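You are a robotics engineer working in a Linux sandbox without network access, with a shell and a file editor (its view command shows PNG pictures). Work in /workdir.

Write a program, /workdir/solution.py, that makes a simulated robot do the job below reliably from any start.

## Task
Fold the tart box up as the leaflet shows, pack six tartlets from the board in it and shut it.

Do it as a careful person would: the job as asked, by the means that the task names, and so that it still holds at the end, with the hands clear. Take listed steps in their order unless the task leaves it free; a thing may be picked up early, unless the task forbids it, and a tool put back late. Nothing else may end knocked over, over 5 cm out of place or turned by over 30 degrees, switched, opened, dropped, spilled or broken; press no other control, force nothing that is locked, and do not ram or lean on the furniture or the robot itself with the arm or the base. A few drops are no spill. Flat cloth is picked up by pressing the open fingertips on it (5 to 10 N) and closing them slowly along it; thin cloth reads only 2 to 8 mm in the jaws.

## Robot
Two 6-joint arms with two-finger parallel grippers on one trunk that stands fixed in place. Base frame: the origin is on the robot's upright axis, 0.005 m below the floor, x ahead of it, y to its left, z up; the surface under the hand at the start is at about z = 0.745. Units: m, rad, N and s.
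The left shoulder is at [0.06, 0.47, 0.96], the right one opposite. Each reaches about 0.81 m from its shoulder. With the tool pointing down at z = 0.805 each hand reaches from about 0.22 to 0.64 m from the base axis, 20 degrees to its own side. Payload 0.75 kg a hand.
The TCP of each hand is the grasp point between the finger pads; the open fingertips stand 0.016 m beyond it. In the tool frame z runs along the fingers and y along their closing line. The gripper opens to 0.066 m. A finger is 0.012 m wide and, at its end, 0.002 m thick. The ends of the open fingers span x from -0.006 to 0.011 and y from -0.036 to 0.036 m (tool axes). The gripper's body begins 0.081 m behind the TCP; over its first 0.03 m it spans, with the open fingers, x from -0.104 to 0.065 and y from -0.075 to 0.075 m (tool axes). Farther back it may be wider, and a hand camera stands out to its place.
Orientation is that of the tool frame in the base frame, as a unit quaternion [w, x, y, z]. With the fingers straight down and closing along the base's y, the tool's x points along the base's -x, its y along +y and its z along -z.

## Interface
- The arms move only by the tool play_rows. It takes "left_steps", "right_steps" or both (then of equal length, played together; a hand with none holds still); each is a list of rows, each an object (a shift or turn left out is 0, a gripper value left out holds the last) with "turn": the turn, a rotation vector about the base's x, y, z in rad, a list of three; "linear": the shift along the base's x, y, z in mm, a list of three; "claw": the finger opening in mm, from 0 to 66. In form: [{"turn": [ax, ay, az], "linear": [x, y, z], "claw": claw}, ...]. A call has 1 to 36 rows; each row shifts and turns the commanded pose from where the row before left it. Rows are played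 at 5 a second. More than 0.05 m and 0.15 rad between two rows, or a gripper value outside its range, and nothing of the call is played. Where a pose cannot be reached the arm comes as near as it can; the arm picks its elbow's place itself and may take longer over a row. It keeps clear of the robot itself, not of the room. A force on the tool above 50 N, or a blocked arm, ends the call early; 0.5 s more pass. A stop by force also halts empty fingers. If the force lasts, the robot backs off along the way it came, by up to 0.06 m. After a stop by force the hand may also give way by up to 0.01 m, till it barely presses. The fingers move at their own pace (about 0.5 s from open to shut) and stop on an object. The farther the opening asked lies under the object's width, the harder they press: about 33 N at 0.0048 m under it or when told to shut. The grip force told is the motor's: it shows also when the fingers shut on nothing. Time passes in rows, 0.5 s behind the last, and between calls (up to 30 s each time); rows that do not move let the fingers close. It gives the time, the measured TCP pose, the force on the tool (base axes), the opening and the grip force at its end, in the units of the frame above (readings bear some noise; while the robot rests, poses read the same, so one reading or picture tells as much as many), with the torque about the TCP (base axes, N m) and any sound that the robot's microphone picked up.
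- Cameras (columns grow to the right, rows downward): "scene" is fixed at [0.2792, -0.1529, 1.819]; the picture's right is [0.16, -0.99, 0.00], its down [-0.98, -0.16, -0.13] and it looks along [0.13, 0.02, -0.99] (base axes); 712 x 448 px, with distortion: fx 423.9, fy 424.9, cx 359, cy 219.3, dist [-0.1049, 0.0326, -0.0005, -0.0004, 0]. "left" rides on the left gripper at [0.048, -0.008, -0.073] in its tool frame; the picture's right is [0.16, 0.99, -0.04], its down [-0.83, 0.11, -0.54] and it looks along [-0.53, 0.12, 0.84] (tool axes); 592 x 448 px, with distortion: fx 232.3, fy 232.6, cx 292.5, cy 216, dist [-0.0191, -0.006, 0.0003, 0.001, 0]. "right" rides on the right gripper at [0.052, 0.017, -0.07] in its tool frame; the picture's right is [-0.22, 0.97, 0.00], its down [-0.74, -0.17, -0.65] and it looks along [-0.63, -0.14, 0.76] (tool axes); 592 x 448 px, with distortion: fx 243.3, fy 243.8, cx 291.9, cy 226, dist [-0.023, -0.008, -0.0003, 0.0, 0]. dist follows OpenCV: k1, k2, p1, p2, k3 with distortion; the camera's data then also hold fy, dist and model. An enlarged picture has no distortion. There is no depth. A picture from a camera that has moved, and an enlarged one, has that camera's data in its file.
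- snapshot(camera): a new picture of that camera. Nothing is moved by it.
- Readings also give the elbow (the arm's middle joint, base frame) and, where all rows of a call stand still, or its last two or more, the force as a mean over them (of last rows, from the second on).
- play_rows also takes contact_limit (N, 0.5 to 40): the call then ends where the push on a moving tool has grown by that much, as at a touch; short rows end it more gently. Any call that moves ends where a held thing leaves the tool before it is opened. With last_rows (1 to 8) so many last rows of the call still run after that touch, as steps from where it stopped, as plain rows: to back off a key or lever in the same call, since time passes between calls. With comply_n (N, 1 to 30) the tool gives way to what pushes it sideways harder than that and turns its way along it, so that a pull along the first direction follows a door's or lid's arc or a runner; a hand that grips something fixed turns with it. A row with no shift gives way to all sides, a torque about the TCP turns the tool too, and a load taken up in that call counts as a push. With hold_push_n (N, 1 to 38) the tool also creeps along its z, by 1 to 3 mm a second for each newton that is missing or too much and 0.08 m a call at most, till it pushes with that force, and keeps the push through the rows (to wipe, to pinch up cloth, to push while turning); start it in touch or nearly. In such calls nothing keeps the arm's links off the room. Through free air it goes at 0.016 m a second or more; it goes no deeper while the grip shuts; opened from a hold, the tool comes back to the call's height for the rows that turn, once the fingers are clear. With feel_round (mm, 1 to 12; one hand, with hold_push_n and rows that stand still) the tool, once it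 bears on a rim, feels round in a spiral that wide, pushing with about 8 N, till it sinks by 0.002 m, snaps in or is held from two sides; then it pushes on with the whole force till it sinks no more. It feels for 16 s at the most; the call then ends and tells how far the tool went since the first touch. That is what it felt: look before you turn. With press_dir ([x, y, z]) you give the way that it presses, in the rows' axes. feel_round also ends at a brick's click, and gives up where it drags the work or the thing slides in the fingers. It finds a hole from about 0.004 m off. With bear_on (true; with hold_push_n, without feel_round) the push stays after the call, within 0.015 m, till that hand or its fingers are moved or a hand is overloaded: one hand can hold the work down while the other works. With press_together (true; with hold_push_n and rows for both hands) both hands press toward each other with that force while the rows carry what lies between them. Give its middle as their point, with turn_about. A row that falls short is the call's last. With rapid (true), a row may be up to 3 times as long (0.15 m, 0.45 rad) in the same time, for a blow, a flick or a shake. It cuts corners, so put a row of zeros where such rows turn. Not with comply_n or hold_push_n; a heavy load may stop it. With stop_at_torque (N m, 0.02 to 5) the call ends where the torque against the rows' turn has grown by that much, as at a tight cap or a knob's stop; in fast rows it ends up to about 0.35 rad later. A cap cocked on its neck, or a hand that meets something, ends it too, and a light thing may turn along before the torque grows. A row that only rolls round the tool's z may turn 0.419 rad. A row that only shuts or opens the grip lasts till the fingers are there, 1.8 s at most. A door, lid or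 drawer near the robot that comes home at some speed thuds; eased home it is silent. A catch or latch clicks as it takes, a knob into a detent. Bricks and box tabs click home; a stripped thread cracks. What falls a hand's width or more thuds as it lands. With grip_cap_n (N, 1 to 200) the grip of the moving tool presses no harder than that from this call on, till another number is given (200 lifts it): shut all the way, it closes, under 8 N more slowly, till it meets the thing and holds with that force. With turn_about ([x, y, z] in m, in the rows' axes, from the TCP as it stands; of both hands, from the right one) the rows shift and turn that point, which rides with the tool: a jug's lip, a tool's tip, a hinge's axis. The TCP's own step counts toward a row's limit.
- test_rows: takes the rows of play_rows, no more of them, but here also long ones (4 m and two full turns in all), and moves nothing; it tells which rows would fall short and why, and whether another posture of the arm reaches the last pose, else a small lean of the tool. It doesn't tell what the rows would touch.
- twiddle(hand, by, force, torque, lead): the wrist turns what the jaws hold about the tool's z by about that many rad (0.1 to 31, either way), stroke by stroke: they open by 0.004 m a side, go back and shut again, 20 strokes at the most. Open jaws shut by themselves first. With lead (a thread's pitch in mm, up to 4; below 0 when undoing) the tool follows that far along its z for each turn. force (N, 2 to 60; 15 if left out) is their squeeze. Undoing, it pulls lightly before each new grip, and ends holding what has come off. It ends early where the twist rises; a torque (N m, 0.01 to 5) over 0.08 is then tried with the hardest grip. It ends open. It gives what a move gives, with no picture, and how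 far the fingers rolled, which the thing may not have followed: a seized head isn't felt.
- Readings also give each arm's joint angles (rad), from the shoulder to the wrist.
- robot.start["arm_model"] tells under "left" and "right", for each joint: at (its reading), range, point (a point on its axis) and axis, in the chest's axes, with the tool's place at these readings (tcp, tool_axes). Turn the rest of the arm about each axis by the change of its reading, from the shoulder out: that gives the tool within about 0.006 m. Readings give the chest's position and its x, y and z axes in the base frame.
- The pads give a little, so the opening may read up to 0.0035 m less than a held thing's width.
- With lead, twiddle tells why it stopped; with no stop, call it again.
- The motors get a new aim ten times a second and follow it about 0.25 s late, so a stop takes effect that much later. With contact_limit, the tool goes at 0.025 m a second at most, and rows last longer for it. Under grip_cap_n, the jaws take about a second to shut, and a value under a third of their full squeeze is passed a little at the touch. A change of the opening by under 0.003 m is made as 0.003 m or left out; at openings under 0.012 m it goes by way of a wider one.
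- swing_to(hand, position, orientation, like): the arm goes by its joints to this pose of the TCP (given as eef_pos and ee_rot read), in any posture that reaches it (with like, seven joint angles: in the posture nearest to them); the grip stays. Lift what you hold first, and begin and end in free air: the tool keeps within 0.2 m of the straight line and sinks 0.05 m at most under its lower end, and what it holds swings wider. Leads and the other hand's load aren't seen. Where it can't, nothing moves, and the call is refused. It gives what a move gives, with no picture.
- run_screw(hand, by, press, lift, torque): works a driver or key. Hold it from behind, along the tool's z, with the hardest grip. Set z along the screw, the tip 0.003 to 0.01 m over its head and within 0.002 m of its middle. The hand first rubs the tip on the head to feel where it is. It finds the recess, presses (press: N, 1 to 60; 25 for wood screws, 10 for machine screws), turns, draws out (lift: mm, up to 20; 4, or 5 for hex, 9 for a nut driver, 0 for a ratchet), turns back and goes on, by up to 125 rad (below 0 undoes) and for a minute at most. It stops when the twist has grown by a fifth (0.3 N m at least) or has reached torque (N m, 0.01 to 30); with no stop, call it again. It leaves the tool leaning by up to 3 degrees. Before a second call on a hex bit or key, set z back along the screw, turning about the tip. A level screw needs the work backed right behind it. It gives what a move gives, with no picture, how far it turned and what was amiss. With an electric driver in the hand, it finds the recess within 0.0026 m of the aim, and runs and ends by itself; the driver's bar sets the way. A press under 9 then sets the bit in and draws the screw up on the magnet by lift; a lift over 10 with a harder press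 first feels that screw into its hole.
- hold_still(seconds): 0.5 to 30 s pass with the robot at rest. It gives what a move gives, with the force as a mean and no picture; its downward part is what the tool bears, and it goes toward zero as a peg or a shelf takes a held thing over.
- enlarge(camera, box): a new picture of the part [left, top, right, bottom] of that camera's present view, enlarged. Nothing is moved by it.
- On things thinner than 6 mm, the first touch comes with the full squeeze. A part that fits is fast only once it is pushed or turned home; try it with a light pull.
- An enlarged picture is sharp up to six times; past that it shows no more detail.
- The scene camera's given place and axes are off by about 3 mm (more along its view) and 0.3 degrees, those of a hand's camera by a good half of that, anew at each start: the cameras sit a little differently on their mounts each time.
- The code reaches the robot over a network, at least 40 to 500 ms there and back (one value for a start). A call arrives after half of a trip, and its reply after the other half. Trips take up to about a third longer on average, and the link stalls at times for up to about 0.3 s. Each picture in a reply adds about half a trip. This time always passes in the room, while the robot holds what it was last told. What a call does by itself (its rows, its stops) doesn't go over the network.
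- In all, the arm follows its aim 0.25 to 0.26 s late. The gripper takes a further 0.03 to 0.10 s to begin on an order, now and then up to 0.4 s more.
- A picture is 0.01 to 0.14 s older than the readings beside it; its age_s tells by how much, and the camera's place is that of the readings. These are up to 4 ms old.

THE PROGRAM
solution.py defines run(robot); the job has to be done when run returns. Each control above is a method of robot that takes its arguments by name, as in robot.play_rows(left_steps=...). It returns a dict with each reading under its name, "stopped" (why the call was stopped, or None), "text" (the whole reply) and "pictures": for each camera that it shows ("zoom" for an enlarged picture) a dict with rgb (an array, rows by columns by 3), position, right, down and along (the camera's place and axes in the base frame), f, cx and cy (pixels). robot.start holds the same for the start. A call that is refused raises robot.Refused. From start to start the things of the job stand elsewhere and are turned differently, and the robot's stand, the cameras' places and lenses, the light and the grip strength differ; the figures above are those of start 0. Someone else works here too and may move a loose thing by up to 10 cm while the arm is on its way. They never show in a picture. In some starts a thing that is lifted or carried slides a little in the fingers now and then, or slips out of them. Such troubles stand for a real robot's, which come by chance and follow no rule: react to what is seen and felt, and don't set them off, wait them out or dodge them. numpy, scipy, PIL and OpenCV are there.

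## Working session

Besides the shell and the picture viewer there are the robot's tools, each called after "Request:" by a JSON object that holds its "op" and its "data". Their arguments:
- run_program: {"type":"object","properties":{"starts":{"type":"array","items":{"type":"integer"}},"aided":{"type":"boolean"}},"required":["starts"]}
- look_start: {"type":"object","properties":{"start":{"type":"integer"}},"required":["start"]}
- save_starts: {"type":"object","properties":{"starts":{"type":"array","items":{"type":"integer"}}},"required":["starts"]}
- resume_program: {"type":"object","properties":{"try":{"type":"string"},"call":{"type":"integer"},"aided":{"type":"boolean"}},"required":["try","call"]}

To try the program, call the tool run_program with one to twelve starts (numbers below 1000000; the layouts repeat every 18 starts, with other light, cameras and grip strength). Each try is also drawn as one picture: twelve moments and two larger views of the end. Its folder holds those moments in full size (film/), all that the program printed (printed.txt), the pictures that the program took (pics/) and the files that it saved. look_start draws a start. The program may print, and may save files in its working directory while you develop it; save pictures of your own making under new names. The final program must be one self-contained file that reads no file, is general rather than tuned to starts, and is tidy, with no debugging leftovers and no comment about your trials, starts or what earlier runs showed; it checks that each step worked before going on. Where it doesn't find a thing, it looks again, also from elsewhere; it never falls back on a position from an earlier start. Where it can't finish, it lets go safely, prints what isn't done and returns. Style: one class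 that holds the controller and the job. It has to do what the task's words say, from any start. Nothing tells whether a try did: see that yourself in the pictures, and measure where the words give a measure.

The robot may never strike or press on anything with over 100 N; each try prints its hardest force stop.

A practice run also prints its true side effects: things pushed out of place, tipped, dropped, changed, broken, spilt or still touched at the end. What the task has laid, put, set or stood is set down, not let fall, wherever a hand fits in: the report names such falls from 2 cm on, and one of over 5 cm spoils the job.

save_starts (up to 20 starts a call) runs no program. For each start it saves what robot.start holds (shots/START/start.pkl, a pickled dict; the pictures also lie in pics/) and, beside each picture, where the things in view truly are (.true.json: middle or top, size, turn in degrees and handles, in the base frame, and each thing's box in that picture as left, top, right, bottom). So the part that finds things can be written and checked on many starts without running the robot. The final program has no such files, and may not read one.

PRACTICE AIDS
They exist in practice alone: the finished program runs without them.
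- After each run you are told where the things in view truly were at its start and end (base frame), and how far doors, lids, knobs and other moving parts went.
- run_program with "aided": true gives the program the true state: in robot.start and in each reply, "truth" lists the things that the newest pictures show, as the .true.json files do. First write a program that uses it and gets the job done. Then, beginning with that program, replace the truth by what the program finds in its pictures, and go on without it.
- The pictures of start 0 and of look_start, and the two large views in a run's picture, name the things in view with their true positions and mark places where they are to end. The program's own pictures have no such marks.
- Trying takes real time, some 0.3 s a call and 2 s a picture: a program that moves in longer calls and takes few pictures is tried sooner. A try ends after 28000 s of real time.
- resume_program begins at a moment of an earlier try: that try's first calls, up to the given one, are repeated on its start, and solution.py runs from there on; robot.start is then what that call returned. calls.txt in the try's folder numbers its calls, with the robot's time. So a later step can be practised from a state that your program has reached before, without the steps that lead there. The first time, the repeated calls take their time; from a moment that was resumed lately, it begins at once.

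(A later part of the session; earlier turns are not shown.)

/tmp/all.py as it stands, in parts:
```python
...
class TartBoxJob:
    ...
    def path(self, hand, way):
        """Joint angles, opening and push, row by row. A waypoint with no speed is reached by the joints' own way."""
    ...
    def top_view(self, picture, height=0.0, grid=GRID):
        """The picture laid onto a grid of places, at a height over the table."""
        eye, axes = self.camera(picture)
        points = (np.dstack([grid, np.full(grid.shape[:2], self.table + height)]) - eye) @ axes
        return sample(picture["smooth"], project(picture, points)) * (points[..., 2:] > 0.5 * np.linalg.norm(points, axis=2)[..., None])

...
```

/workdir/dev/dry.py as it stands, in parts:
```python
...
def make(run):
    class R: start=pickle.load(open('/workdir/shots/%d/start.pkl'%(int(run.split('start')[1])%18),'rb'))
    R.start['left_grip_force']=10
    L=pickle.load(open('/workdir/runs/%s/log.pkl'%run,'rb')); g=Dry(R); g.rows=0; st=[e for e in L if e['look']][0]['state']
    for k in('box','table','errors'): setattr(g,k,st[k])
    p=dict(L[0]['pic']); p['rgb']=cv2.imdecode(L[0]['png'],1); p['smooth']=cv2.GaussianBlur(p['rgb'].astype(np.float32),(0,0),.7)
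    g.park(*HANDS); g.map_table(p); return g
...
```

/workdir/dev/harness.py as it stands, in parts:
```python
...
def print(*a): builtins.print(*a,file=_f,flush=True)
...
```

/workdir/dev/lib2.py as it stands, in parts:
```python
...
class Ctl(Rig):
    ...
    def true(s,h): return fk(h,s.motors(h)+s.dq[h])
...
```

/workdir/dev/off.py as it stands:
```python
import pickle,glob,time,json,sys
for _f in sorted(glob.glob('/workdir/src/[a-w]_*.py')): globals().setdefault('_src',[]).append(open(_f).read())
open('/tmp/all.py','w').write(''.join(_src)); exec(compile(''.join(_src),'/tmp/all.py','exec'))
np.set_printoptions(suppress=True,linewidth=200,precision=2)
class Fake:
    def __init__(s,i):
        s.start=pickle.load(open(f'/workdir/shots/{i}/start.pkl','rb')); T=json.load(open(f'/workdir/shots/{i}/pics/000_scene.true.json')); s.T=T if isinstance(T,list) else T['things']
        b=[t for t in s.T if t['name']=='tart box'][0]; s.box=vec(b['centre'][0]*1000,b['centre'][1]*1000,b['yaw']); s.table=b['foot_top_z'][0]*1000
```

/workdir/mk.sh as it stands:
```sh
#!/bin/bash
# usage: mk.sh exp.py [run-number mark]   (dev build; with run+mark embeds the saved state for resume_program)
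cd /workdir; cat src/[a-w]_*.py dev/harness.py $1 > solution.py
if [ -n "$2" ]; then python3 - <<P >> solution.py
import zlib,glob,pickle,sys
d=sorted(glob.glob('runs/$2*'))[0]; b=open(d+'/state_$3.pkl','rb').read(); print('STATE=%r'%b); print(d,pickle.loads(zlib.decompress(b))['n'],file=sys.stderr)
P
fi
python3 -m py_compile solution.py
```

```bash
cd /workdir && cat src/g_front.py src/h_back.py src/i_pack.py src/j_shut.py dev/harness.py dev/x1.py dev/x2.py
```

```text
    # ---- The sides and the front

    def fold_sides(self):
        names = sorted(SIDE_WALLS, key=lambda name: self.flap(name)["effort"])
        self.raise_flap(names[0])
        self.carry("side", "front")
        self.crease(names[0])
        self.carry("side")
        self.raise_flap(names[1])
        self.carry("side")
        self.crease(names[1])

    def leaning(self, hand, lean, aside=0.0):
        """The way the fingers point, in the box's frame, when a hand leans back towards its shoulder."""
        origin, axes = self.box_frame()
        return unit((origin - SHOULDER[hand]) * (1, 1, 0)) @ axes @ about(Z, -aside) * sin(lean) - Z * cos(lean)

    def ear_ways(self, name, far=158):
        """Ways for the left hand to twist an ear in by its free end. Its side leans out, so that the ear clears the base."""
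        wall, out, _, corners = PANELS[name]

        def on_ear(angle, sense):
            up = PANELS[wall][1]
            return self.astride(name, {wall: 82, name: angle}, (up * 127.5 + out * (abs(corners[1][1]) - 17))[:2], -up, sense)

        angles = np.r_[np.linspace(self.angles[name], far, 12), far, np.linspace(far, rest_angle(far), 8)]
        return [pinching([on_ear(angle, sense) for angle in angles], 40) for sense in (1, -1)]

    def fold_front_ear(self, sign):
        """The right hand presses the blank down while the left folds the ear."""
        def pressing(x, lean, closing):
            return [self.at(vec(x, -170, height), self.leaning("right", lean), closing, 0, push=-Z * press, speed=5)
                    for height, press in ((70, 0), (12, 0), (CARD, 0), (CARD, 8), (CARD, 15))]

        name = SIDES[sign] + " front ear"
        way, hold = self.best_ways(left=self.ear_ways(name), right=[
            pressing(-sign * x, lean, about(Z, yaw)[0]) for x in (0, 35, 70) for lean in (20, 30, 40, 48) for yaw in range(0, 360, 45)])
        self.follow("right", hold, within=4)
        self.follow("left", way)
        self.angles[name] = 82
        self.park(*HANDS)
        self.look({name: 10})

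    def over_front_wall(self, steps, sense, lean):
        """One fingertip `inside` the front wall's crease at a height, the other one outside."""
        return [dict(self.at(vec(55, inside - 86.5, height), -Z * cos(lean) + X * sin(lean), Y * sense, claw, finger=sense,
                             gap=max(claw, inside), push=-Z * press, speed=5), hold=(sense, lean)) for inside, height, claw, press in steps]

    def tipped(self, grip, edge, degrees):
        """Where a hand that grips the box must go to tip it over one of its bottom edges."""
        origin, axes = self.box_frame()
        pivot, tilt = origin + axes @ edge, about(axes @ unit(np.cross(Z, edge)), degrees)
        return dict(grip, tcp=pivot + tilt @ (grip["tcp"] - pivot), axes=tilt @ grip["axes"], push=np.zeros(3), speed=5)

    def roll_front_wall(self):
        """The left hand tips the box; the right gets a finger under the front wall, stands it up and rolls it over.

        Returns the way by which that finger eases off and presses again.
        """
        def sweep(leans, aside):
            steps = [(-135, 70, 0, 0), (-120, 9, 0, 0), (-88, 11, 0, 0)]
            steps += [(-84 * cos(a), 84 * sin(a), 2 * sin(a), 2 * cos(a)) for a in range(18, 91, 12)]
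            steps += [(11, 81, 4, -2), (20, 74, 3, -4), (25, 64, 2, -6), (27, 55, 1, -8), (27, 50, 1, -8)]
            steps += [(24, 62, 0, 0), (28, 68, 0, 0), (23, 68, 0, 0), (27, 60, 2, -4), (29, 50, 3, -7)]
            return [self.at(vec(-68, s - 86.5, z), self.leaning("right", np.interp(s, (-88, 0), leans), aside), Y, 28, finger=-1,
                            push=vec(0, ahead, up), speed=8) for s, z, ahead, up in steps]

        def grip(flap):
            upright = self.on_wall(flap, 89, 28, speed=5)
            return taking(self.on_wall(flap, self.angles["left side"], 28), 36) + [upright, self.tipped(upright, X * 100, 9)]

        later = self.over_front_wall([(37, 50, 54, 0)], -1, -8)
        hold, way = self.best_ways(left=[grip(flap) for flap in self.flaps("left side") if flap["crease"][1] > 20 and not flap["skew"]],
                                   right=[sweep((first, last), aside) for first in (35, 40) for last in (35, 40, 45, 50, 55, 60)
                                          for aside in (-20, -10, 0, 12, 20)], keep_clear=later)
        upright = hold[-2]
        self.follow("left", hold)
        self.follow("right", way[:3])
        self.move([dict(upright, push=-Z * press) for press in (0, 10, 20)])
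        self.move(right=way[3:-5])
        self.move(leaving(upright))
        self.angles.update({"front wall": 90, "wall top": 90, "inner wall": 5, "left side": 90, "right side": 90,
                            "left front ear": 90, "right front ear": 90})
        return way[-5:]

    def seat_far_ear(self, easing):
        """With the far side held upright and the right finger easing off, the far ear slips in under the front wall's top."""
        way = self.best_ways(left=[taking(self.on_wall(flap, 88, 28), 36) + [self.on_wall(flap, 92, 28, push=-Z * 20)]
                                   for flap in self.flaps("right side")])
        self.follow("left", way)
        self.move(right=easing)
        self.move(leaving(way[-1]))

    def take_over_front_wall(self, easing):
        """The left hand sets a finger on the inner wall, which gives when nothing props it; then the right hand leaves."""
        take = [(37, 110, 54, 0), (37, 58, 54, 0), (37, 49, 54, 4), (37, 40, 54, 4)]
        for _ in range(4):
            self.seat_far_ear(easing)
            way = self.best_ways(left=[self.over_front_wall(take, sense, lean) for sense in (1, -1) for lean in (-8, 0, 8)])
            self.follow("left", way, within=2)
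            if self.pose("left")[0][2] < way[-1]["tcp"][2] + 5.5:
                lifted = dict(easing[-1], tcp=easing[-1]["tcp"] + Z * 25, push=Z * 2)
                self.move(right=[lifted, backed(lifted, 70, 28)])
                self.park("right")
                return way[0]["hold"]
            self.move(way[1::-1])
        raise Trouble("the inner wall won't turn down")

    def tuck_inner_wall(self, hold):
        """One finger backs the front wall while the other turns the inner wall down to its slots."""
        down = [(36, 34, 48, 4), (34, 28, 40, 3), (30, 25, 32, 2), (26, 23, 27, 2), (23, 18, 23.5, 2), (22, 12, 23.5, 3), (22, 10, 23.5, 4)]
        squeeze = [(20, 10, 0, 2), (14, 12, 0, 1)] + [(10, 14, 0, 0)] * 5
        self.look()
        self.move(self.over_front_wall(down, *hold))
        for _ in range(5):
            self.move(self.over_front_wall(squeeze, *hold))
            if self.gap("left") < 10.5:
                break
        self.move(self.over_front_wall([(10, 13, 0, press) for press in (8, 16, 24, 24, 24, 24, 10)], *hold))
        self.move(leaving(self.here("left")))
        self.angles["inner wall"] = 90
        self.park("left")
        self.look({"front wall": 10})

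    def press_tabs_home(self):
        def pressing(sense, lean, presses):
            return [self.at(vec(0, -80, height), self.leaning("left", lean), X * sense, 60, push=-Z * press, speed=5) for height, press in presses]

        way = self.best_ways(left=[pressing(sense, lean, [(100, 0), (57, 0), (51, 4)]) for sense in (1, -1) for lean in (0, 10)])
        self.follow("left", way, within=1.5)
        for press in (10, 16, 22, 29, 36):
            self.move([dict(way[-1], push=-Z * press)] * 4)
            if self.clicks >= 2:
                break
        self.move(way[::-1])
        self.park("left")
        self.look()

    def fold_front(self):
        for sign in SIDES:
            self.carry("front")
            self.fold_front_ear(sign)
        self.mark("ears")  # DEV
        easing = self.roll_front_wall()
        self.look()
        self.tuck_inner_wall(self.take_over_front_wall(easing))
        if self.clicks < 2:
            self.press_tabs_home()

    # ---- The back and the lid

    def astride(self, name, angles, place, along, sense):
        """The fingertips shut on a panel. The place and the way they point are given as on the flat blank."""
        axes, shift = panel_frames(angles)[name]
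        return self.at(axes @ vec(*place, CARD / 2) + shift, axes @ along, axes[:, 2] * sense, 0)

    def hold_box(self):
        """The right hand takes the near side by its front end, with its bulk turned away from the lid."""
        grips = [self.astride("left side", {"left side": 89}, (-129.5, -53), X * cos(lean) + Y * sin(lean), sense)
                 for sense in (1, -1) for lean in (35, 40)]
        way = self.best_ways(right=[taking(grip, 30) + [dict(grip, push=-Z * 12)] for grip in grips if grip["axes"][2, 0] > 0])
        self.follow("right", [dict(way[1], tcp=way[1]["tcp"] + Z * 45)] + way[1:])
        return way[-1]

    def release_box(self, grip):
        away = self.box_frame()[1] @ vec(0, -16, 22)
        self.move(right=[backed(grip, 0, claw) for claw in (0, 30, 30)] + [dict(backed(grip, 0, 30), tcp=grip["tcp"] + away * k) for k in (1, (4, 4, 1))])

    def fold_back_ears(self):
        """One finger pushes each ear round and squeezes it against its side, which the other finger backs."""
        def squeezing(sign, sense, lean):
            steps = [(-18, 38, 32), (-18, 38, 32), (8, 36, 18), (22, 27, 16), (30, 12, 16), (33, -5, 16), (31, -18, 14), (25, -27, 10),
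                     (17, -32, 6), (11, -34, 4), (7, -35, 3), (7, -35, 3)]
            steps += steps[:3:-1] + [(30, 12, 16)]
            return [self.at(vec(sign * (96.5 - inside), 83.3 + behind, 28 if 0 < k < len(steps) - 1 else 75), Y * -sin(lean) - Z * cos(lean),
                            X * sense, inside + outside - 2, finger=-sign * sense, speed=9) for k, (inside, behind, outside) in enumerate(steps)]

        grip = self.hold_box()
        self.look()
        for sign, side in SIDES.items():
            self.follow("left", self.best_ways(left=[squeezing(sign, sense, lean) for sense in (1, -1) for lean in (0, 12)]))
            self.angles[side + " back ear"] = 90
        self.release_box(grip)
        self.park(*HANDS)
        self.look({side + " back ear": 10 for side in SIDES.values()})

    def fold_flap(self, name, end, enough):
        self.raise_flap(name, 28)
        for _ in range(3):
            self.bend(self.flap(name), end)
            self.park("left")
            self.look({name: 10})
            if self.angles[name] > enough:
                return

    def raise_back_wall(self):
        """The right hand tips the box; the left gets a finger under the lid and swings it up, which creases the back wall."""
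        def sweep(sense, lean, aside):
            steps = [(262, 80), (246, 10), (196, 12)] + [(194 * cos(a), 194 * sin(a)) for a in (*range(12, 93, 10), 96, *range(90, 29, -10))]
            return [self.at(vec(0, 86.5 + s, z), about(Z, aside) @ vec(0, -sin(lean), -cos(lean)), Y * sense, 64, finger=sense, speed=12)
                    for s, z in steps + [(205, 70), (245, 90)]]

        self.carry("back")
        grip = self.hold_box()
        self.look()
        way = self.best_ways(left=[sweep(sense, lean, aside) for sense in (1, -1) for lean in (40, 45) for aside in (0, 15, 30)])
        self.move(right=[self.tipped(grip, -Y * 88, 5)])
        self.follow("left", way[:3])
        self.move(right=[backed(grip, 0, 0), grip])
        self.move(way[3:])
        self.angles["back wall"] = 28
        self.release_box(grip)
        self.park(*HANDS)
        self.look({"back wall": 8})

    def fold_back(self):
        self.carry("back")
        self.fold_back_ears()
        self.mark("be")  # DEV
        for side in ("right", "left"):
            self.carry(side + " lid wing")
            self.fold_flap(side + " lid wing", 174, 87)
        self.fold_flap("lid flap", 108, 45)
        self.mark("flat")  # DEV
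        self.raise_back_wall()

    # ---- Packing

    def find_tartlets(self, picture, floor):
        """The middles of the yellow fillings, for tartlets that stand at this height over the table."""
        def yellow(grid):
            return yellowness(self.top_view(picture, floor + TARTLET_HEIGHT - 2, grid))

        rays, radii, found = np.c_[cos(np.arange(0, 360, 10)), sin(np.arange(0, 360, 10))], np.arange(8, 30, 0.5), []
        away = np.hypot(*np.mgrid[-8:9, -8:9]) * CELL
        disc, ring = away < FILLING_RADIUS - 1, abs(away - 28) < 4
        fit = cv2.filter2D(np.maximum(yellow(GRID), 0.15), -1, disc / disc.sum() - ring / ring.sum()) * self.support
        for middle in GRID[(fit > 0.12) & (fit == cv2.dilate(fit, np.ones((11, 11))))]:
            for _ in range(4):
                profile = yellow(middle + rays[:, None] * radii[:, None])
                filling, crust = (np.median(profile[:, abs(radii - radius) < width]) for radius, width in ((14, 4), (23.5, 1)))
                rim = radii[np.cumsum(profile - (filling + crust) / 2, 1).argmax(1)]
                middle = middle + 2 * np.clip(rim - np.median(rim), -2, 2) @ rays / len(rays)
            if filling > crust + 0.08 and np.mean(abs(rim - FILLING_RADIUS) < 2.5) > 0.6:
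                found.append(middle)
        return np.reshape(found, (-1, 2))

    def see_tartlets(self):
        """Where the tartlets stand: x, y and the height of their foot over the table."""
        whole = self.picture("scene")
        self.look()
        self.map_table(whole)
        places = np.r_[self.find_tartlets(whole, BOARD), GRID[self.board > 0], [self.box[:2]]]
        picture = self.close_up(np.c_[places, np.full(len(places), self.table)], 50)
        places, eye = self.find_tartlets(picture, BOARD), self.camera(picture)[0]
        floor = np.where(self.in_box(places), CARD, BOARD * on_grid(self.board, places))
        return np.c_[places + (places - eye[:2]) * ((BOARD - floor) / (eye[2] - self.table))[:, None], floor]

    def in_box(self, places):
        return (abs((places[:, :2] - self.box[:2]) @ self.box_frame()[1][:2, :2]) < (96, 86)).all(1)

    def on_tartlet(self, place, yaw, lean, claw):
        """The fingers on both sides of a tartlet, the hand leaning about the line they close on."""
        axes = about(Z, yaw) @ about(Y, lean) @ tool_axes(-Z, Y)
        return waypoint(place + Z * (self.table + 19) + axes[:, 2] * 8.5, axes, claw, speed=12)

    def plan_transfer(self, tartlets, movable, goal, yaws):
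        """The hand, the tartlet and the way of least effort to bring one of the movable tartlets to the goal."""
        def cost(hand, place, yaw, lean, claw):
            point = self.on_tartlet(place, yaw, lean, claw)
            effort = self.effort(hand, [shifted(point, Z * (64 - place[2])), point])
            others = posts[np.linalg.norm(posts[:, :2] - place[:2], axis=1) > 1]
            return effort if effort > 100 else effort + np.interp(finger_room(point, others), (-20, -2, 3, 10), (600, 60, 15, 0))

        rim = self.box_outline()
        posts = np.r_[np.c_[tartlets + Z * (self.table + TARTLET_HEIGHT), np.full(len(tartlets), TARTLET_RADIUS)], np.c_[rim, np.ones(len(rim))]]
        endings = sorted((cost(hand, goal, yaw, lean, 57), hand, yaw, lean) for hand in HANDS for yaw in yaws for lean in range(-36, 37, 9))
        plans = []
        for end_cost, hand, yaw, lean in endings:
            if end_cost < min([200] + [plan[0] for plan in plans]):
                plans += [(end_cost + cost(hand, tartlets[k], yaw + twist, lean, 66) + abs(twist) / 20, hand, k, yaw, twist, lean)
                          for k in np.flatnonzero(movable) for twist in range(-165, 166, 15)]
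        for total, hand, k, yaw, twist, lean in sorted(plans)[:200]:
            stations = np.linspace((*tartlets[k, :2], 64, yaw + twist), (*goal[:2], 64, yaw), 6)
            way = [self.on_tartlet(station[:3], station[3], lean, TARTLET_GRIP) for station in np.r_[[(*tartlets[k], yaw + twist)], stations, [(*goal, yaw)]]]
            if total < 250 and self.effort(hand, way) < 100:
                print("transfer", hand, round(total), tartlets[k], round(yaw), twist, lean)  # DEV
                return hand, tartlets[k], way
        return None

    def tartlet_offset(self, hand, place):
        """How far from a place the hand's camera sees a tartlet, or None."""
        offsets = self.find_tartlets(self.picture(hand), place[2]) - place[:2]
        near = [np.r_[offset, 0] for offset in offsets if np.linalg.norm(offset) < 16]
        print("offset", near)  # DEV
        return near[0] if near else None

    def holds_tartlet(self, hand):
        tcp, axes = self.pose(hand)
        middle, ring = tcp + axes @ vec(3, 0, 7.5), np.c_[cos(np.arange(0, 360, 20)), sin(np.arange(0, 360, 20))]
        view = self.top_view(self.picture(hand), middle[2] - self.table, middle[:2] + np.multiply.outer((4, 8, 12), ring))
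        print("holds", np.mean(yellowness(view) > 0.3))  # DEV
        return np.mean(yellowness(view) > 0.3) > 0.6

    def bring(self, hand, way):
        """Move with a tartlet. So light a grip is at times felt as lost, so the camera decides whether it is."""
        for _ in range(6):
            try:
                self.settle(hand, way, 2.5, carrying=True)
                return True
            except Trouble:
                if not self.holds_tartlet(hand):
                    return False
                way = way[np.argmin([np.linalg.norm(point["tcp"] - self.pose(hand)[0]) for point in way]):]
        self.settle(hand, way, 2.5)
        return True

    def transfer(self, hand, tartlet, way, aside=np.zeros(3)):
        """Carry a tartlet along a way, low and lightly held. It comes down `aside` of its goal and is then slid there."""
        self.approach(hand, [dict(way[1], claw=66)] * 2)
        offset = self.tartlet_offset(hand, tartlet)
        if offset is None:
            return
        grasp, down = shifted(way[0], offset), way[-1]
        self.settle(hand, [shifted(grasp, Z * 20, claw=66)], 2.5)
        self.settle(hand, [dict(grasp, claw=66)], 2.5)
        self.move(**{hand: [grasp] * 8}, grip_cap_n=2)
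        if all(self.bring(hand, part) for part in ([shifted(grasp, Z * 12, speed=5), shifted(way[1], offset), *way[2:-2], shifted(way[-2], aside)],
                                                   [shifted(down, aside + Z * 28)], [shifted(down, aside + Z * 5), shifted(down, Z * 4, speed=4)])):
            self.move(**{hand: [dict(down, speed=2)]})
        released = dict(self.here(hand), claw=57)
        self.move(**{hand: [released] * 5})
        self.move(**{hand: [shifted(released, Z * 14, speed=4), self.aloft(hand, released)]})

    def pack(self):
        self.carry("packed")
        for _ in range(24):
            tartlets = self.see_tartlets()
            origin, axes = self.box_frame()
            seats = origin * (1, 1, 0) + SEATS @ axes.T
            print("tarts", ((tartlets - origin) @ axes)[self.in_box(tartlets), :2].round().tolist(), len(tartlets))  # DEV
            apart = np.linalg.norm(tartlets[:, None] - seats, axis=2)
            free, loose = (apart > 14).all(0), (apart > 14).all(1)
            if not free.any():
                return
            seat = free.argmax()
            plan = self.plan_transfer(tartlets, loose, seats[seat], self.box[2] + vec(0, 180))
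            if plan:
                self.transfer(*plan, axes @ X * 6 * np.sign(SEATS[seat, 0]))
            else:
                spots = GRID[depth_in(self.board) > 34]
                spots = spots[(np.linalg.norm(spots[:, None] - tartlets[:, :2], axis=2) > 66).all(1)]
                spot = spots[np.linalg.norm(spots - SHOULDER["left"][:2], axis=1).argmin()]
                plan = self.plan_transfer(tartlets, loose, np.r_[spot, BOARD], range(0, 360, 30))
                if not plan:
                    raise Trouble("a tartlet is out of reach")
                self.transfer(*plan)
            self.park(plan[0])
        raise Trouble("the tartlets are not all in the box")

    # ---- Shutting

    def shut_lid(self):
        def behind(back_off, height, above, force, sense, aside):
            """The lower finger behind the back wall, the upper one on the lid when that is `above` degrees from shut."""
            span = vec(3 + 55 * cos(above) - 2 * sin(above), 48.6 + 55 * sin(above) + 2 * cos(above) - 35)
            lean, gap = bearing(span), np.interp(back_off, (80, 150), (min(np.hypot(*span) - 2, 66), 24))
            return self.at(vec(0, 93 + back_off, height), (-Y * sin(lean) - Z * cos(lean)) * cos(aside) + X * sin(aside),
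                           (Y * cos(lean) - Z * sin(lean)) * sense, gap, finger=sense, speed=10, push=-vec(0, sin(above), cos(above)) * force)

        def tuck(y, z, push, lean, aside, sense):
            return self.at(vec(-10, y, z), about(Z, aside) @ vec(0, sin(lean), -cos(lean)), X * sense, 0, speed=8, push=Y * push)

        grip = self.hold_box()
        self.look()
        steps = [(*place, 35, 0) for place in ((290, 60), (250, 30), (150, 50), (130, 54), (110, 58), (90, 62), (70, 60), (42, 57), (20, 49))]
        steps += [(0, 35, *step) for step in ((35, 4), (27, 4), (19, 4), (15, 5), (11, 7), (7, 9), (4, 10), (0, 10), (0, 0))]
        steps += [(8, 42, 0, 0), (15, 90, 0, 0)]
        way = self.best_ways(left=[[behind(*step, sense, aside) for step in steps] for sense in (1, -1) for aside in (0, 15)])
        self.follow("left", way[:10], within=3)
        self.release_box(grip)
        self.move(way[10:12])
        self.angles.update({"back wall": 90, "lid": 68})
        self.look({"lid": 6, "lid flap": 8})
        steps = [(-150, 110, 0), (-100, 97, 0), (-86, 82, 2), (-78, 78, 4), (-78, 71, 4), (-79, 64, 4), (-79, 58, 4), (-105, 70, 0)]
        push = self.best_ways(right=[[tuck(*step, lean, aside, sense) for step in steps]
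                                     for lean in (28, 35, 42) for aside in (0, -15, -30) for sense in (1, -1)])
        self.follow("right", push[:4], within=3)
        self.move(way[12:16], push[4:7])
        self.move(right=push[7:])
        self.move(way[16:])
        self.angles.update({"lid": 90, "lid flap": 90})
        self.park(*HANDS)
        self.look({"lid": 5})


import zlib, pickle, builtins, traceback, time
np.set_printoptions(suppress=True, linewidth=200, precision=1)
_f=open('out.txt','w')
def print(*a): builtins.print(*a,file=_f,flush=True)
_s=lambda a,k=1:'('+' '.join('%.*f'%(k,x) for x in a)+')'
_n=lambda n:''.join(w[0] for w in n.split())
class Dev(TartBoxJob):
    def __init__(s,robot):
        super().__init__(robot); s.n=0; s.T={}; s.log=[]; s.tips={h:0 for h in HANDS}; s.shown={}; s.t0=None; s.quiet=False; s.looking=None; s.take(robot.start)
    def take(s,r):
        for t in r.get('truth',[]):
            if t['name']!='tartlet': s.T[t['name'].replace('tart box ','')]=t
        N={t['name']:t for t in r.get('truth',[])}
        if 'tart box lid' in N and 'tart box' in N and 'tart box back wall' not in N:
            b=N['tart box']; d=(np.array(N['tart box lid']['pivot'])-b['centre'])*1000@about(Z,b['yaw']); s.T['back wall']=dict(now=bearing((d[1]-86.5,d[2]-b['tilt']*1.5))-b['tilt'])
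        if 'truth' in r: s.fresh=[t['name'].replace('tart box ','') for t in r['truth']]; s.tarts=[t for t in r['truth'] if t['name']=='tartlet']
    def call(s,c,**k):
        s.n+=1; r=super().call(c,**k); s.take(r)
        if c!='snapshot' and c!='enlarge':
            extra=[l for l in r['text'].split('\n') if not l.startswith(('time','left_','right_','chest','left joints','right joints','stops so far','head pan'))]
            if extra: print('  !!',[e[:200] for e in extra])
        return r
    def tbox(s):
        b=s.T['tart box']; t=vec(b['centre'][0]*1000,b['centre'][1]*1000,b['yaw'])
        if s.t0 is None: s.t0=s.box-t
        return t+s.t0
    def truth(s):
        if not s.T: return ''
        d=s.tbox()-s.box; now={'box':(_s(np.r_[d[:2]@about(Z,s.box[2])[:2,:2],d[2]],0) if abs(d).max()>1.6 else '0')+('tilt%g'%s.T['tart box']['tilt'] if s.T['tart box']['tilt'] else '')}
        now.update({_n(n):'%.0f'%(round(t['now'])+0.) for n,t in s.T.items() if 'now' in t})
        o=' '.join('%s=%s'%kv for kv in now.items() if s.shown.get(kv[0],'0')!=kv[1]); s.shown=now; return o
    def sync(s,box=True):
        s.angles.update({n:t['now'] for n,t in s.T.items() if n in s.angles})
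        if box: s.box=s.tbox()
    def move(s,left=(),right=(),**k):
        import sys; fr=sys._getframe(1); n=s.n
        while fr.f_code.co_name in ('settle','travel','follow'): fr=fr.f_back
        tag=fr.f_code.co_name; K=SPLIT.get(tag)
        if K and (not len(left) or not len(right)):
            for i in range(0,max(len(left),len(right)),K): s.move1(tag,left[i:i+K],right[i:i+K],**k)
        else: s.move1(tag,left,right,**k)
    def move1(s,tag,left,right,**k):
        n=s.n
        try: super().move(left,right,**k)
        finally:
            for h,w in zip(HANDS,(left,right)):
                if len(w): SERVO.append((s.n,tag,h,s.joints(h,*s.wanted[h]),s.motors(h),s.heading[h].copy(),s.lead[h].copy(),s.push[h],s.reading[h+'_contact_force']))
            o='%d %s:'%(s.n,tag); c,B=s.box_frame()
            for h,w in zip(HANDS,(left,right)):
                if not len(w):
                    if tag in SPLIT and s.push[h].any(): o+=' %sF%s'%(h[0],_s(s.reading[h+'_contact_force']@B,0))
                    continue
                p,R=s.pose(h); g=s.gap(h); sd=np.sign(w[-1]['tip'][1]); tp=lambda k:_s((p+R@vec(3,k*(g/2+1),16)-c)@B)
                o+=' %s%s%s F%s g%.1f/%.0f'%(h[0].upper(),tp(sd),tp(-sd) if sd else '',_s(s.reading[h+'_contact_force']@B,0),g,s.reading[h+'_grip_force'])+(' z%s y%s'%(_s(R[:,2]@B,2),_s(R[:,1]@B,2)) if tag in SPLIT else '')
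            if s.n>n and not s.quiet and tag not in QUIET: print(o,s.truth())
    def picture(s,camera,reply=None):
        p=super().picture(camera,reply)
        if reply is not s.robot.start: s.log.append(dict(n=s.n,pic={k:v for k,v in p.items() if k not in('smooth','rgb')},png=cv2.imencode('.png',p['rgb'])[1],state=s.state(),look=s.looking,motors={h:s.motors(h) for h in HANDS},gaps={h:s.gap(h) for h in HANDS}))
        return p
    def state(s): return pickle.loads(pickle.dumps({k:v for k,v in s.__dict__.items() if k not in('overview','robot','log','reading','heights','room','support','board')}))
    def close_up(s,*a):
        p=super().close_up(*a)
        if s.looking and AIDED: s.sync(False)
        return p
    def look(s,*a,**k):
        b=s.box.copy(); an=dict(s.angles); s.looking=(s.n,a,k)
        if AIDED: s.sync(False)
        try: r=super().look(*a,**k)
        finally: s.looking=None
        d=s.box-b
        print('%d look'%s.n,_s(np.r_[d[:2]@about(Z,b[2])[:2,:2],d[2]],0),' '.join('%s~%.0f'%(_n(n),s.angles[n]) for n in dict(a[0] if a else ())),'%d/%d'%(r[1].sum(),r[2].sum()),s.truth())
        if AIDED:
            s.sync(False); d=s.tbox()-s.box
            if abs(d).max()>4: s.sync()
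        return r
    def mark(s,name): open('state_%s.pkl'%name,'wb').write(zlib.compress(pickle.dumps({**s.state(),**{k:np.minimum(s.__dict__[k],250).astype(s.__dict__[k].dtype).round() for k in ('heights','room','support','board') if k in s.__dict__},'stage':name}))); print('== mark',name,s.n,'t=%.0f'%s.reading['time'])
SERVO=[]; SPLIT={}
QUIET={'calibrate','park','hover','hold_down','approach','lift_off','pry','carry','release_box','hold_box','transfer','bring','hover','bend','crease','fold_front_ear'}
STATE=None; AIDED=True
def run(robot):
    g=Dev(robot)
    if STATE: g.__dict__.update(pickle.loads(zlib.decompress(STATE))); g.take(robot.start); g.overview=g.picture('scene')
    try: exp(g)
    except Trouble as e: print('TROUBLE',e,[f.name for f in traceback.extract_tb(e.__traceback__)])
    except Exception: print(traceback.format_exc()[-700:])
    finally: g.mark('end'); pickle.dump(g.log,open('log.pkl','wb')); pickle.dump(SERVO,open('servo.pkl','wb'))
def survey(g):
    for h in HANDS: g.wake(h)
    g.park(*HANDS); g.map_table(g.find_blank()); g.tbox()
    g.close_up(np.c_[GRID[g.board>0],np.full(g.board.sum(),g.table)],20)
    g.calibrate('left',8); g.park('left'); g.calibrate('right',6); g.park('right'); g.look()
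STAGES=[('cal',survey),('sides',Dev.fold_sides),('front',Dev.fold_front),('back',Dev.fold_back),('packed',Dev.pack),('shut',Dev.shut_lid)]
def exp(g):
    names=[n for n,_ in STAGES]
    for n,f in STAGES[names.index(g.stage)+1 if STATE else 0:]: f(g); g.mark(n)
def exp(g):
    SPLIT.update(shut_lid=1,lower=1)
    g.shut_lid(); g.call('hold_still',seconds=10); g.look()
```

```bash
cd /workdir && cat fl.sh; for s in 0 6 9 12 16 17; do echo "-- $s"; grep -E "tuck_inner|press_tabs|click" runs/095_start$s/out.txt | cut -c1-170; done
```

```text
#!/bin/bash
# fl.sh run from to : compact log between two patterns
for d in /workdir/runs/$1*; do echo "# ${d##*/}"; sed -n "/$2/,/$3/p" $d/out.txt | grep -v 'left the tool' | sed 's/_front_wall//; s/_inner_wall//; s/_tabs_home//; s/_far_ear//; s/)([^)]*) F/) F/; s/ z([^)]*) y([^)]*)//' | cut -c1-${4:-150}; done
-- 0
143 tuck_inner_wall: L(60.3 -68.4 17.5)(60.3 -93.1 17.8) F(-3 2 13) g22.7/4 box=(2 -3 1) ls=91 lfe=91 fw=90 wt=98 iw=58 rfe=91
144 tuck_inner_wall: L(58.5 -79.3 17.6)(58.5 -89.8 17.7) F(-3 3 4) g8.5/22 box=0 ls=88 lfe=90 wt=71 iw=109 rfe=90 rs=88
  !! ['heard: click, click']
145 tuck_inner_wall: L(59.0 -79.9 16.1)(59.0 -90.4 16.1) F(1 0 18) g8.5/23 ls=89 wt=81 iw=100 rs=89
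146 tuck_inner_wall: L(54.8 -83.9 55.8) F(1 0 -4) g24.5/0 iw=98
-- 6
152 tuck_inner_wall: L(57.0 -65.3 14.2)(57.0 -90.5 14.3) F(-2 4 11) g23.2/3 box=(2 -1 0) lfe=90 fw=89 wt=97 iw=61 rfe=90
153 tuck_inner_wall: L(57.3 -69.1 14.5)(57.4 -90.5 14.4) F(-6 6 3) g19.4/27 box=(2 -2 0) wt=87 iw=76 ls=89 rs=89
154 tuck_inner_wall: L(57.1 -71.8 14.5)(57.2 -90.6 14.4) F(-2 4 4) g16.8/33 wt=80 iw=86 ls=88 rs=88
155 tuck_inner_wall: L(55.9 -73.6 15.2)(55.9 -89.8 15.2) F(-5 6 3) g14.2/24 box=0 wt=74 iw=97
156 tuck_inner_wall: L(56.0 -79.2 14.0)(56.0 -89.3 14.0) F(1 -1 2) g8.1/32 fw=90 wt=71 iw=110
157 tuck_inner_wall: L(56.1 -79.2 14.1)(56.1 -89.3 14.1) F(-2 4 13) g8.1/32 iw=109
158 tuck_inner_wall: L(60.9 -84.5 57.9) F(1 -1 -4) g24.1/0 wt=70 iw=108
162 press_tabs_home: L(-1.1 -79.0 51.8) F(0 -1 13) g59.7/0 
163 press_tabs_home: L(-1.1 -79.0 51.9) F(-3 3 18) g59.7/0 
164 press_tabs_home: L(-1.0 -79.0 51.9) F(-1 3 24) g59.7/0 
165 press_tabs_home: L(-0.9 -78.9 51.9) F(-0 3 29) g59.7/0 iw=107
166 press_tabs_home: L(-0.8 -78.9 51.9) F(-0 1 37) g59.7/0 wt=71
167 press_tabs_home: L(-0.7 -78.9 51.8) F(0 1 45) g59.7/0 
168 press_tabs_home: L(2.2 -81.6 98.0) F(0 -1 -3) g60.0/0 wt=70
-- 9
139 tuck_inner_wall: L(56.3 -70.0 14.3)(56.3 -95.0 14.7) F(-3 2 10) g23.0/5 box=(2 -7 0) fw=89 iw=61 lfe=90 ls=90
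140 tuck_inner_wall: L(55.6 -72.4 14.8)(55.6 -94.0 14.8) F(-2 4 3) g19.6/22 box=(1 -5 0) wt=88 iw=75 ls=89 rs=89
141 tuck_inner_wall: L(55.6 -73.2 14.9)(55.5 -94.0 14.9) F(-2 5 3) g18.8/21 wt=85 iw=79
142 tuck_inner_wall: L(55.6 -76.1 15.6)(55.5 -93.5 15.6) F(-4 4 3) g15.4/24 wt=76 iw=93 ls=88 rs=88
143 tuck_inner_wall: L(54.2 -78.9 15.1)(54.2 -89.3 15.1) F(-5 6 3) g8.4/23 box=0 fw=90 wt=71 iw=110
144 tuck_inner_wall: L(54.3 -79.0 14.6)(54.3 -89.4 14.6) F(-5 6 15) g8.4/23 iw=109
145 tuck_inner_wall: L(53.6 -83.4 56.1) F(-1 0 -3) g24.4/0 box=(0 -3 0) wt=70 iw=106
150 press_tabs_home: L(-0.6 -79.5 52.2) F(-1 2 12) g59.4/0 wt=71 bw=-1
151 press_tabs_home: L(-0.7 -79.1 52.0) F(-0 3 18) g59.4/0 bw=0
152 press_tabs_home: L(-0.6 -79.2 51.9) F(0 2 24) g59.4/0 iw=105
153 press_tabs_home: L(-0.6 -79.2 51.7) F(-2 5 28) g59.4/0 
154 press_tabs_home: L(-0.6 -79.3 51.7) F(-1 2 35) g59.4/0 fw=89
155 press_tabs_home: L(-0.7 -79.7 51.3) F(-0 -0 38) g59.4/0 
156 press_tabs_home: L(-0.7 -81.6 99.9) F(-0 1 -4) g59.8/0 fw=90 wt=70
-- 12
139 tuck_inner_wall: L(57.2 -64.8 14.4)(57.3 -91.4 14.6) F(-2 2 11) g24.6/5 box=(2 -3 -0) lfe=90 fw=90 wt=98 iw=58 rfe=90
140 tuck_inner_wall: L(57.8 -68.8 15.5)(58.0 -92.2 15.4) F(-7 5 3) g21.4/31 box=(2 -4 1) fw=89 wt=94 iw=65
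141 tuck_inner_wall: L(57.9 -71.2 16.3)(58.1 -92.1 16.4) F(-3 3 3) g18.9/30 ls=89 wt=86 iw=79 rs=89
142 tuck_inner_wall: L(57.3 -73.0 14.8)(57.4 -92.3 14.8) F(-1 2 5) g17.3/24 box=(2 -4 -0) wt=81 iw=86
143 tuck_inner_wall: L(57.9 -77.0 15.0)(58.0 -91.8 15.1) F(3 -3 5) g12.8/29 ls=88 wt=72 iw=102 rs=88
144 tuck_inner_wall: L(57.1 -79.5 15.1)(57.2 -89.8 15.2) F(-1 0 1) g8.3/30 box=(2 -2 -0) fw=90 wt=70 iw=110
145 tuck_inner_wall: L(57.0 -79.7 14.6)(57.1 -90.0 14.6) F(-3 3 15) g8.3/30 wt=72 iw=108
146 tuck_inner_wall: L(61.0 -83.9 56.1) F(0 -1 -4) g24.3/0 wt=73 iw=106
152 press_tabs_home: L(-1.2 -78.5 52.2) F(-3 1 10) g59.5/0 ls=89 wt=76 iw=103 rs=89
  !! ['heard: click, click']
153 press_tabs_home: L(-1.0 -78.0 51.4) F(-2 1 16) g59.5/0 wt=80 iw=99
154 press_tabs_home: L(2.8 -80.3 101.5) F(-0 -1 -4) g59.8/0 iw=98
-- 16
153 tuck_inner_wall: L(56.5 -67.6 17.8)(56.5 -92.3 18.0) F(-6 4 15) g22.7/2 iw=58 wt=98 fw=90 lfe=90 rfe=90
154 tuck_inner_wall: L(57.8 -71.3 17.8)(57.9 -93.1 17.8) F(-6 6 6) g19.8/31 box=(3 -4 1) iw=65 wt=95 fw=89
155 tuck_inner_wall: L(57.7 -72.4 18.0)(57.8 -93.1 18.0) F(-7 5 4) g18.7/31 iw=72 wt=90 ls=89 rs=89
156 tuck_inner_wall: L(57.1 -72.7 18.2)(57.2 -92.7 18.2) F(-5 4 6) g18.0/30 box=(2 -3 -0) iw=76 wt=87
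157 tuck_inner_wall: L(57.3 -73.5 18.1)(57.3 -92.8 18.1) F(-6 5 6) g17.3/31 box=(3 -3 -0) iw=80 wt=85
158 tuck_inner_wall: L(56.5 -76.0 18.5)(56.5 -91.7 18.5) F(-6 5 5) g13.7/30 box=(2 -2 -0) iw=97 wt=74 ls=88 rs=88
159 tuck_inner_wall: L(56.4 -80.8 17.5)(56.5 -91.1 17.6) F(1 0 19) g8.3/31 iw=109 wt=71 fw=90
160 tuck_inner_wall: L(63.5 -84.2 62.0) F(-0 -1 -4) g24.1/0 iw=108 wt=70
166 press_tabs_home: L(0.5 -80.2 52.1) F(-2 0 12) g59.8/1 
167 press_tabs_home: L(0.7 -80.1 52.1) F(-2 2 19) g59.8/0 iw=107
168 press_tabs_home: L(0.5 -80.1 52.1) F(-1 1 24) g59.8/0 
169 press_tabs_home: L(0.6 -80.0 52.0) F(-3 3 28) g59.8/0 wt=71
170 press_tabs_home: L(0.6 -80.0 52.0) F(1 -1 33) g59.8/0 
171 press_tabs_home: L(0.7 -79.9 51.9) F(-0 1 40) g59.4/0 iw=106
172 press_tabs_home: L(2.7 -79.8 100.1) F(0 0 -3) g59.8/0 iw=107 wt=70
-- 17
135 tuck_inner_wall: L(57.0 -61.7 12.5)(57.2 -87.7 12.4) F(-7 5 12) g24.0/2 fw=89 wt=96 iw=62 rfe=90
136 tuck_inner_wall: L(58.6 -68.3 14.9)(58.9 -89.8 14.7) F(-7 5 4) g19.5/26 box=(2 -2 1)tilt1 ls=89 wt=86 iw=78 rs=89
137 tuck_inner_wall: L(58.3 -71.4 14.6)(58.5 -89.7 14.5) F(-4 3 3) g16.3/31 ls=88 wt=78 iw=90 rs=88
138 tuck_inner_wall: L(56.6 -78.4 13.9)(56.7 -88.7 13.9) F(0 1 1) g8.3/32 box=0 fw=90 wt=71 iw=109
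139 tuck_inner_wall: L(56.9 -78.3 12.8)(56.9 -88.6 12.8) F(1 -0 14) g8.3/33 
140 tuck_inner_wall: L(61.9 -82.5 57.6) F(1 -1 -3) g22.4/3 box=(7 -8 1)tilt7 lfe=89 fw=88 wt=69 iw=88 rfe=89
147 press_tabs_home: L(1.5 -78.6 51.7) F(2 1 18) g59.8/0 lfe=88 ls=90 fw=50 wt=54 iw=69 rs=90 rfe=87
148 press_tabs_home: L(1.5 -78.7 51.5) F(3 0 25) g59.8/0 wt=52 iw=71 rfe=88
149 press_tabs_home: L(1.5 -78.6 51.2) F(3 -0 33) g59.8/0 wt=49 iw=74
150 press_tabs_home: L(1.2 -78.4 51.1) F(0 3 34) g59.8/0 lfe=90 rfe=90
151 press_tabs_home: L(1.3 -78.1 50.9) F(1 2 38) g59.8/0 lfe=93 fw=51 wt=48 iw=75 rfe=92
152 press_tabs_home: L(1.3 -77.9 50.9) F(1 2 38) g59.8/0 lfe=95 iw=76 rs=91 rfe=94
153 press_tabs_home: L(1.7 -79.3 99.5) F(0 1 -4) g59.8/0 box=(-2 -0 -0) lfe=88 ls=78 fw=50 wt=52 iw=58 rs=79 rfe=87
```

```bash
cd /workdir && cat dev/dry.py dev/sub.py dev/ov.py; cat o.sh; ls runs | wc -l; nproc
```

```text
# dry run of solution.py on parked pictures of runs: python3 dev/dry.py 067_start3 ...   (reach / room only)
import os,pickle,sys,time; os.chdir('/tmp'); G={}; exec(compile(open('/workdir/solution.py').read(),'/workdir/solution.py','exec'),G); globals().update({k:v for k,v in G.items() if k!='print'})
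G['print']=lambda *a:print(*a) if a[0] in('goal','plan') else None
class Dry(Dev):
    def pose(s,h,*a,**k): return s.wanted[h] if hasattr(s,'wanted') and not a else super().pose(h,*a,**k)
    def motors(s,h):
        q=s.joints(h,*s.wanted[h]) if hasattr(s,'wanted') else None
        return super().motors(h) if q is None else q
    def gap(s,h): return s.claw[h] or 50
    def play(s,c,o):
        for h in c[-1]: s.claw[h]=c[-1][h][2]
        s.rows+=len(c)+5; return [],None
    def move(s,left=(),right=(),**k):
        fr=sys._getframe(1)
        while fr.f_code.co_name in('settle','travel','follow','approach','park'): fr=fr.f_back
        tag='%s:%d'%(fr.f_code.co_name,fr.f_lineno)
        W=[list(w) or [s.here(h)] for h,w in zip(HANDS,(left,right))]
        r=room_between(*map(hand_balls,W)); bad=['%s%d/%d'%(h[0],i,len(w)) for h,w in zip(HANDS,(left,right)) for i,p in enumerate(w) if not s.can_reach(h,p,0)]
        if r<10 or bad: print('  ',tag,'room %.0f'%r,*bad[:6])
        TartBoxJob.move(s,left,right,**k)
    def call(s,*a,**k): return s.reading
    sync=mark=look=wake=lambda s,*a,**k:None
def make(run):
    class R: start=pickle.load(open('/workdir/shots/%d/start.pkl'%(int(run.split('start')[1])%18),'rb'))
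    R.start['left_grip_force']=10
    L=pickle.load(open('/workdir/runs/%s/log.pkl'%run,'rb')); g=Dry(R); g.rows=0; st=[e for e in L if e['look']][0]['state']
    for k in('box','table','errors'): setattr(g,k,st[k])
    p=dict(L[0]['pic']); p['rgb']=cv2.imdecode(L[0]['png'],1); p['smooth']=cv2.GaussianBlur(p['rgb'].astype(np.float32),(0,0),.7)
    g.park(*HANDS); g.map_table(p); return g
if __name__=='__main__':
  for run in sys.argv[1:]:
    print(run); g=make(run); t=time.time()
    try:
        for n,f in STAGES[1:]: f(g) if n!='packed' else g.carry('packed')
        print('dry ok, cpu %.0f s, sim %.0f s'%(time.time()-t,g.rows/5))
    except Trouble as e: print('TROUBLE',e,['%s:%d'%(f.name,f.lineno) for f in traceback.extract_tb(e.__traceback__)])
def sub(f,a,b,n=1):
    f='/workdir/'+f; s=open(f).read(); assert s.count(a)>=1,(f,a); assert n==0 or s.count(a)==1,('many',f,a); open(f,'w').write(s.replace(a,b))
def put(f,name,text):
    """replace def name (method or function) by text"""
    import re
    f='/workdir/'+f; s=open(f).read(); m=re.search(r'^( *)def %s\('%name,s,re.M); assert m,(f,name)
    e=re.search(r'\n+(?= {0,%d}\S)'%len(m[1]),s[m.start():]); j=m.start()+e.start() if e else len(s.rstrip('\n'))
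    open(f,'w').write(s[:m.start()]+text.strip('\n')+s[j:] if text.strip() else s[:m.start()].rstrip('\n')+s[j:])
exec(open('/workdir/dev/off.py').read())
def pic(e):
    p=dict(e['pic']); p['rgb']=cv2.imdecode(e['png'],1); p['smooth']=cv2.GaussianBlur(p['rgb'].astype(np.float32),(0,0),.7); return p
def job(e,start=0):
    j=TartBoxJob(Fake(start%18)); j.__dict__.update(pickle.loads(pickle.dumps(e['state']))); return j,pic(e)
def draw(j,p,k=1):
    o=cv2.resize(p['rgb'],None,fx=k,fy=k,interpolation=cv2.INTER_CUBIC); eye,ax=j.seen_from_box(j.camera(p)); m=match_outline(p,eye,ax,j.angles,5)
    if m:
        P=project(p,(place_points(panel_frames(j.angles),m['panel'],m['flat'])-eye)@ax)
        for u,v in zip(P,m['pixel']): cv2.circle(o,tuple(np.round((v+.5)*k-.5).astype(int).tolist()),1,(0,0,255),-1); cv2.circle(o,tuple(np.round((u+.5)*k-.5).astype(int).tolist()),1,(255,0,0),-1)
    return o
def logs(run): return {e['n']:e for e in pickle.load(open(glob.glob(f'/workdir/runs/{run}/log.pkl')[0],'rb'))}
def sheet(tiles,cols,k=1,out='/tmp/m.png'):
    h=max(t.shape[0] for t in tiles); w=max(t.shape[1] for t in tiles); im=np.zeros((-(-len(tiles)//cols)*h,cols*w,3),np.uint8)
    for i,t in enumerate(tiles): im[i//cols*h:i//cols*h+t.shape[0],i%cols*w:i%cols*w+t.shape[1]]=t
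    cv2.imwrite(out,cv2.resize(im[...,::-1],None,fx=k,fy=k,interpolation=cv2.INTER_AREA if k<1 else cv2.INTER_CUBIC))
#!/bin/bash
# o.sh run [tail-lines]
for d in /workdir/runs/$1*; do echo "# $d"; sed 's/ z([^)]*) y([^)]*)//; s/; the commanded pose is now the measured one//' $d/out.txt | tail -n ${2:-200} | cut -c1-${3:-190}; done
119
2
```

```bash
cd /workdir && python3 - <<'E'
import json,glob,numpy as np,cv2
for i in range(18):
    f=glob.glob(f'shots/{i}/pics/*scene.true.json')[0]; T=json.load(open(f))
    T=T if isinstance(T,list) else T.get('things',T)
    d={t['name']:t for t in T}
    o=[]
    for n in d:
        if n in('tart box',) or 'board' in n or 'leaflet' in n:
            t=d[n]; c=t.get('centre') or t.get('top'); o.append('%s(%d %d %d)'%(n[:5],c[0]*1000,c[1]*1000,t['yaw']))
    print(i,*o)
E
ls runs | grep -E "^(066|067|068|091|095)" | tr '\n' ' '
```

```text
0 tart (489 26 1) board(438 -294 87)
1 tart (391 235 10) board(388 -228 83)
2 tart (428 78 -5) board(453 -285 -111)
3 tart (477 78 -29) board(411 -250 87)
4 tart (302 248 10) board(384 -94 -12)
5 tart (286 109 -36) board(358 -232 -8)
6 tart (462 301 -6) board(396 -104 142)
7 tart (356 135 5) board(457 -204 -71)
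8 tart (432 131 -31) board(354 -221 -161)
9 tart (326 290 47) board(420 -68 -177)
10 tart (417 221 24) board(409 -190 -155)
11 tart (281 369 6) box l(600 385 -87) board(432 8 -88)
12 tart (401 203 17) board(479 -180 -45)
13 tart (410 185 2)
14 tart (361 138 -7) board(323 -219 170)
15 tart (407 137 -8)
16 tart (372 431 -5) board(410 -69 -65)
17 tart (432 257 14) board(474 -59 -71)
066_start3 066_start4 067_start11 067_start17 067_start3 067_start5 067_start8 067_start9 068_start0 068_start1 068_start12 068_start13 068_start16 068_start4 091_start0 091_start1 091_start10 091_start2 091_start3 091_start5 095_start0 095_start12 095_start16 095_start17 095_start3 095_start4 095_start6 095_start9 
```

```bash
cd /workdir && ./mk.sh dev/x1.py && python3 dev/dry.py 067_start11 067_start5 095_start3 2>&1 | cut -c1-200
```

```text
067_start11
goal ('side', 'front') [380. 312.   5.] [4.]
plan 220 722
   carry:962 room 722 l16/23 l17/23 l18/23 l19/23 l20/23 l21/23
plan 306 658
   crease:944 room 681 l4/5
   crease:944 room 658 l0/51 l1/51 l2/51 l3/51 l4/51 l5/51
goal ('side',) [384. 300.  10.] [11.2]
   hold_down:868 room 619 l3/4
goal ('front',) [380.  320.    7.5] [16.]
plan 372 -29
   fold_front_ear:1014 room 463 r5/6
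   fold_front_ear:1014 room 504 r0/3 r1/3 r2/3
plan 407 49
   fold_front_ear:1015 room 85 l4/8 l7/8
   fold_front_ear:1015 room 57 l0/31 l1/31 l2/31 l3/31 l4/31 l5/31
plan 20012 13
   roll_front_wall:1056 room 16 r6/12 r10/12 r11/12
TROUBLE the right arm can't reach there ['<module>:34', 'fold_front:1120', 'roll_front_wall:1056', 'move:20', 'move:524', 'path:506']
067_start5
goal ('side', 'front') [384. 216.   0.] [20.]
plan 35 -13
plan 20018 35
   fold_front_ear:1015 room 64 l6/8 l7/8
TROUBLE the left arm can't reach there ['<module>:34', 'fold_front:1118', 'fold_front_ear:1015', 'follow:590', 'approach:587', 'settle:549', 'move:20', 'move:524', 'path:506']
095_start3
goal ('side', 'front') [400. 232.   0.] [200.8]
plan 64 -6
plan 65 4
plan 64 8
   take_over_front_wall:1076 room 8
goal ('back',) [400. 204.   0.] [243.2]
goal ('packed',) [384. -56.   0.] [20.]
dry ok, cpu 12 s, sim 665 s
```

```bash
cd /workdir && cat > dev/t_map.py <<'E'
import sys; sys.path.insert(0,'/workdir/dev')
from dry import *
tiles=[]
for run in sys.argv[1:]:
    g=make(run); L=pickle.load(open('/workdir/runs/%s/log.pkl'%run,'rb')); p=dict(L[0]['pic']); p['rgb']=cv2.imdecode(L[0]['png'],1); p['smooth']=p['rgb'].astype(np.float32)
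    v=cv2.resize(g.top_view(p).astype(np.uint8),None,fx=2,fy=2)
    for m,c in((g.heights>0,(255,0,0)),(g.heights>100,(255,0,255)),(g.support>0,(0,0,255))):
        cv2.drawContours(v,[k*2 for k in cv2.findContours(m.astype(np.uint8),cv2.RETR_LIST,cv2.CHAIN_APPROX_NONE)[0]],-1,c,1)
    for x in range(200,900,100):
        for y in range(-500,1000,100): cv2.circle(v,((y+600)//2,(x-60)//2),3 if y==0 else 1,(0,0,0),-1)
    tiles.append(v[::-1,::-1])
cv2.imwrite('/tmp/m.png',np.vstack([np.hstack(tiles[i:i+2]) for i in range(0,len(tiles),2)])[...,::-1])
E
python3 dev/t_map.py 067_start11 067_start5 095_start9 095_start4
```

```text
(no output)
```

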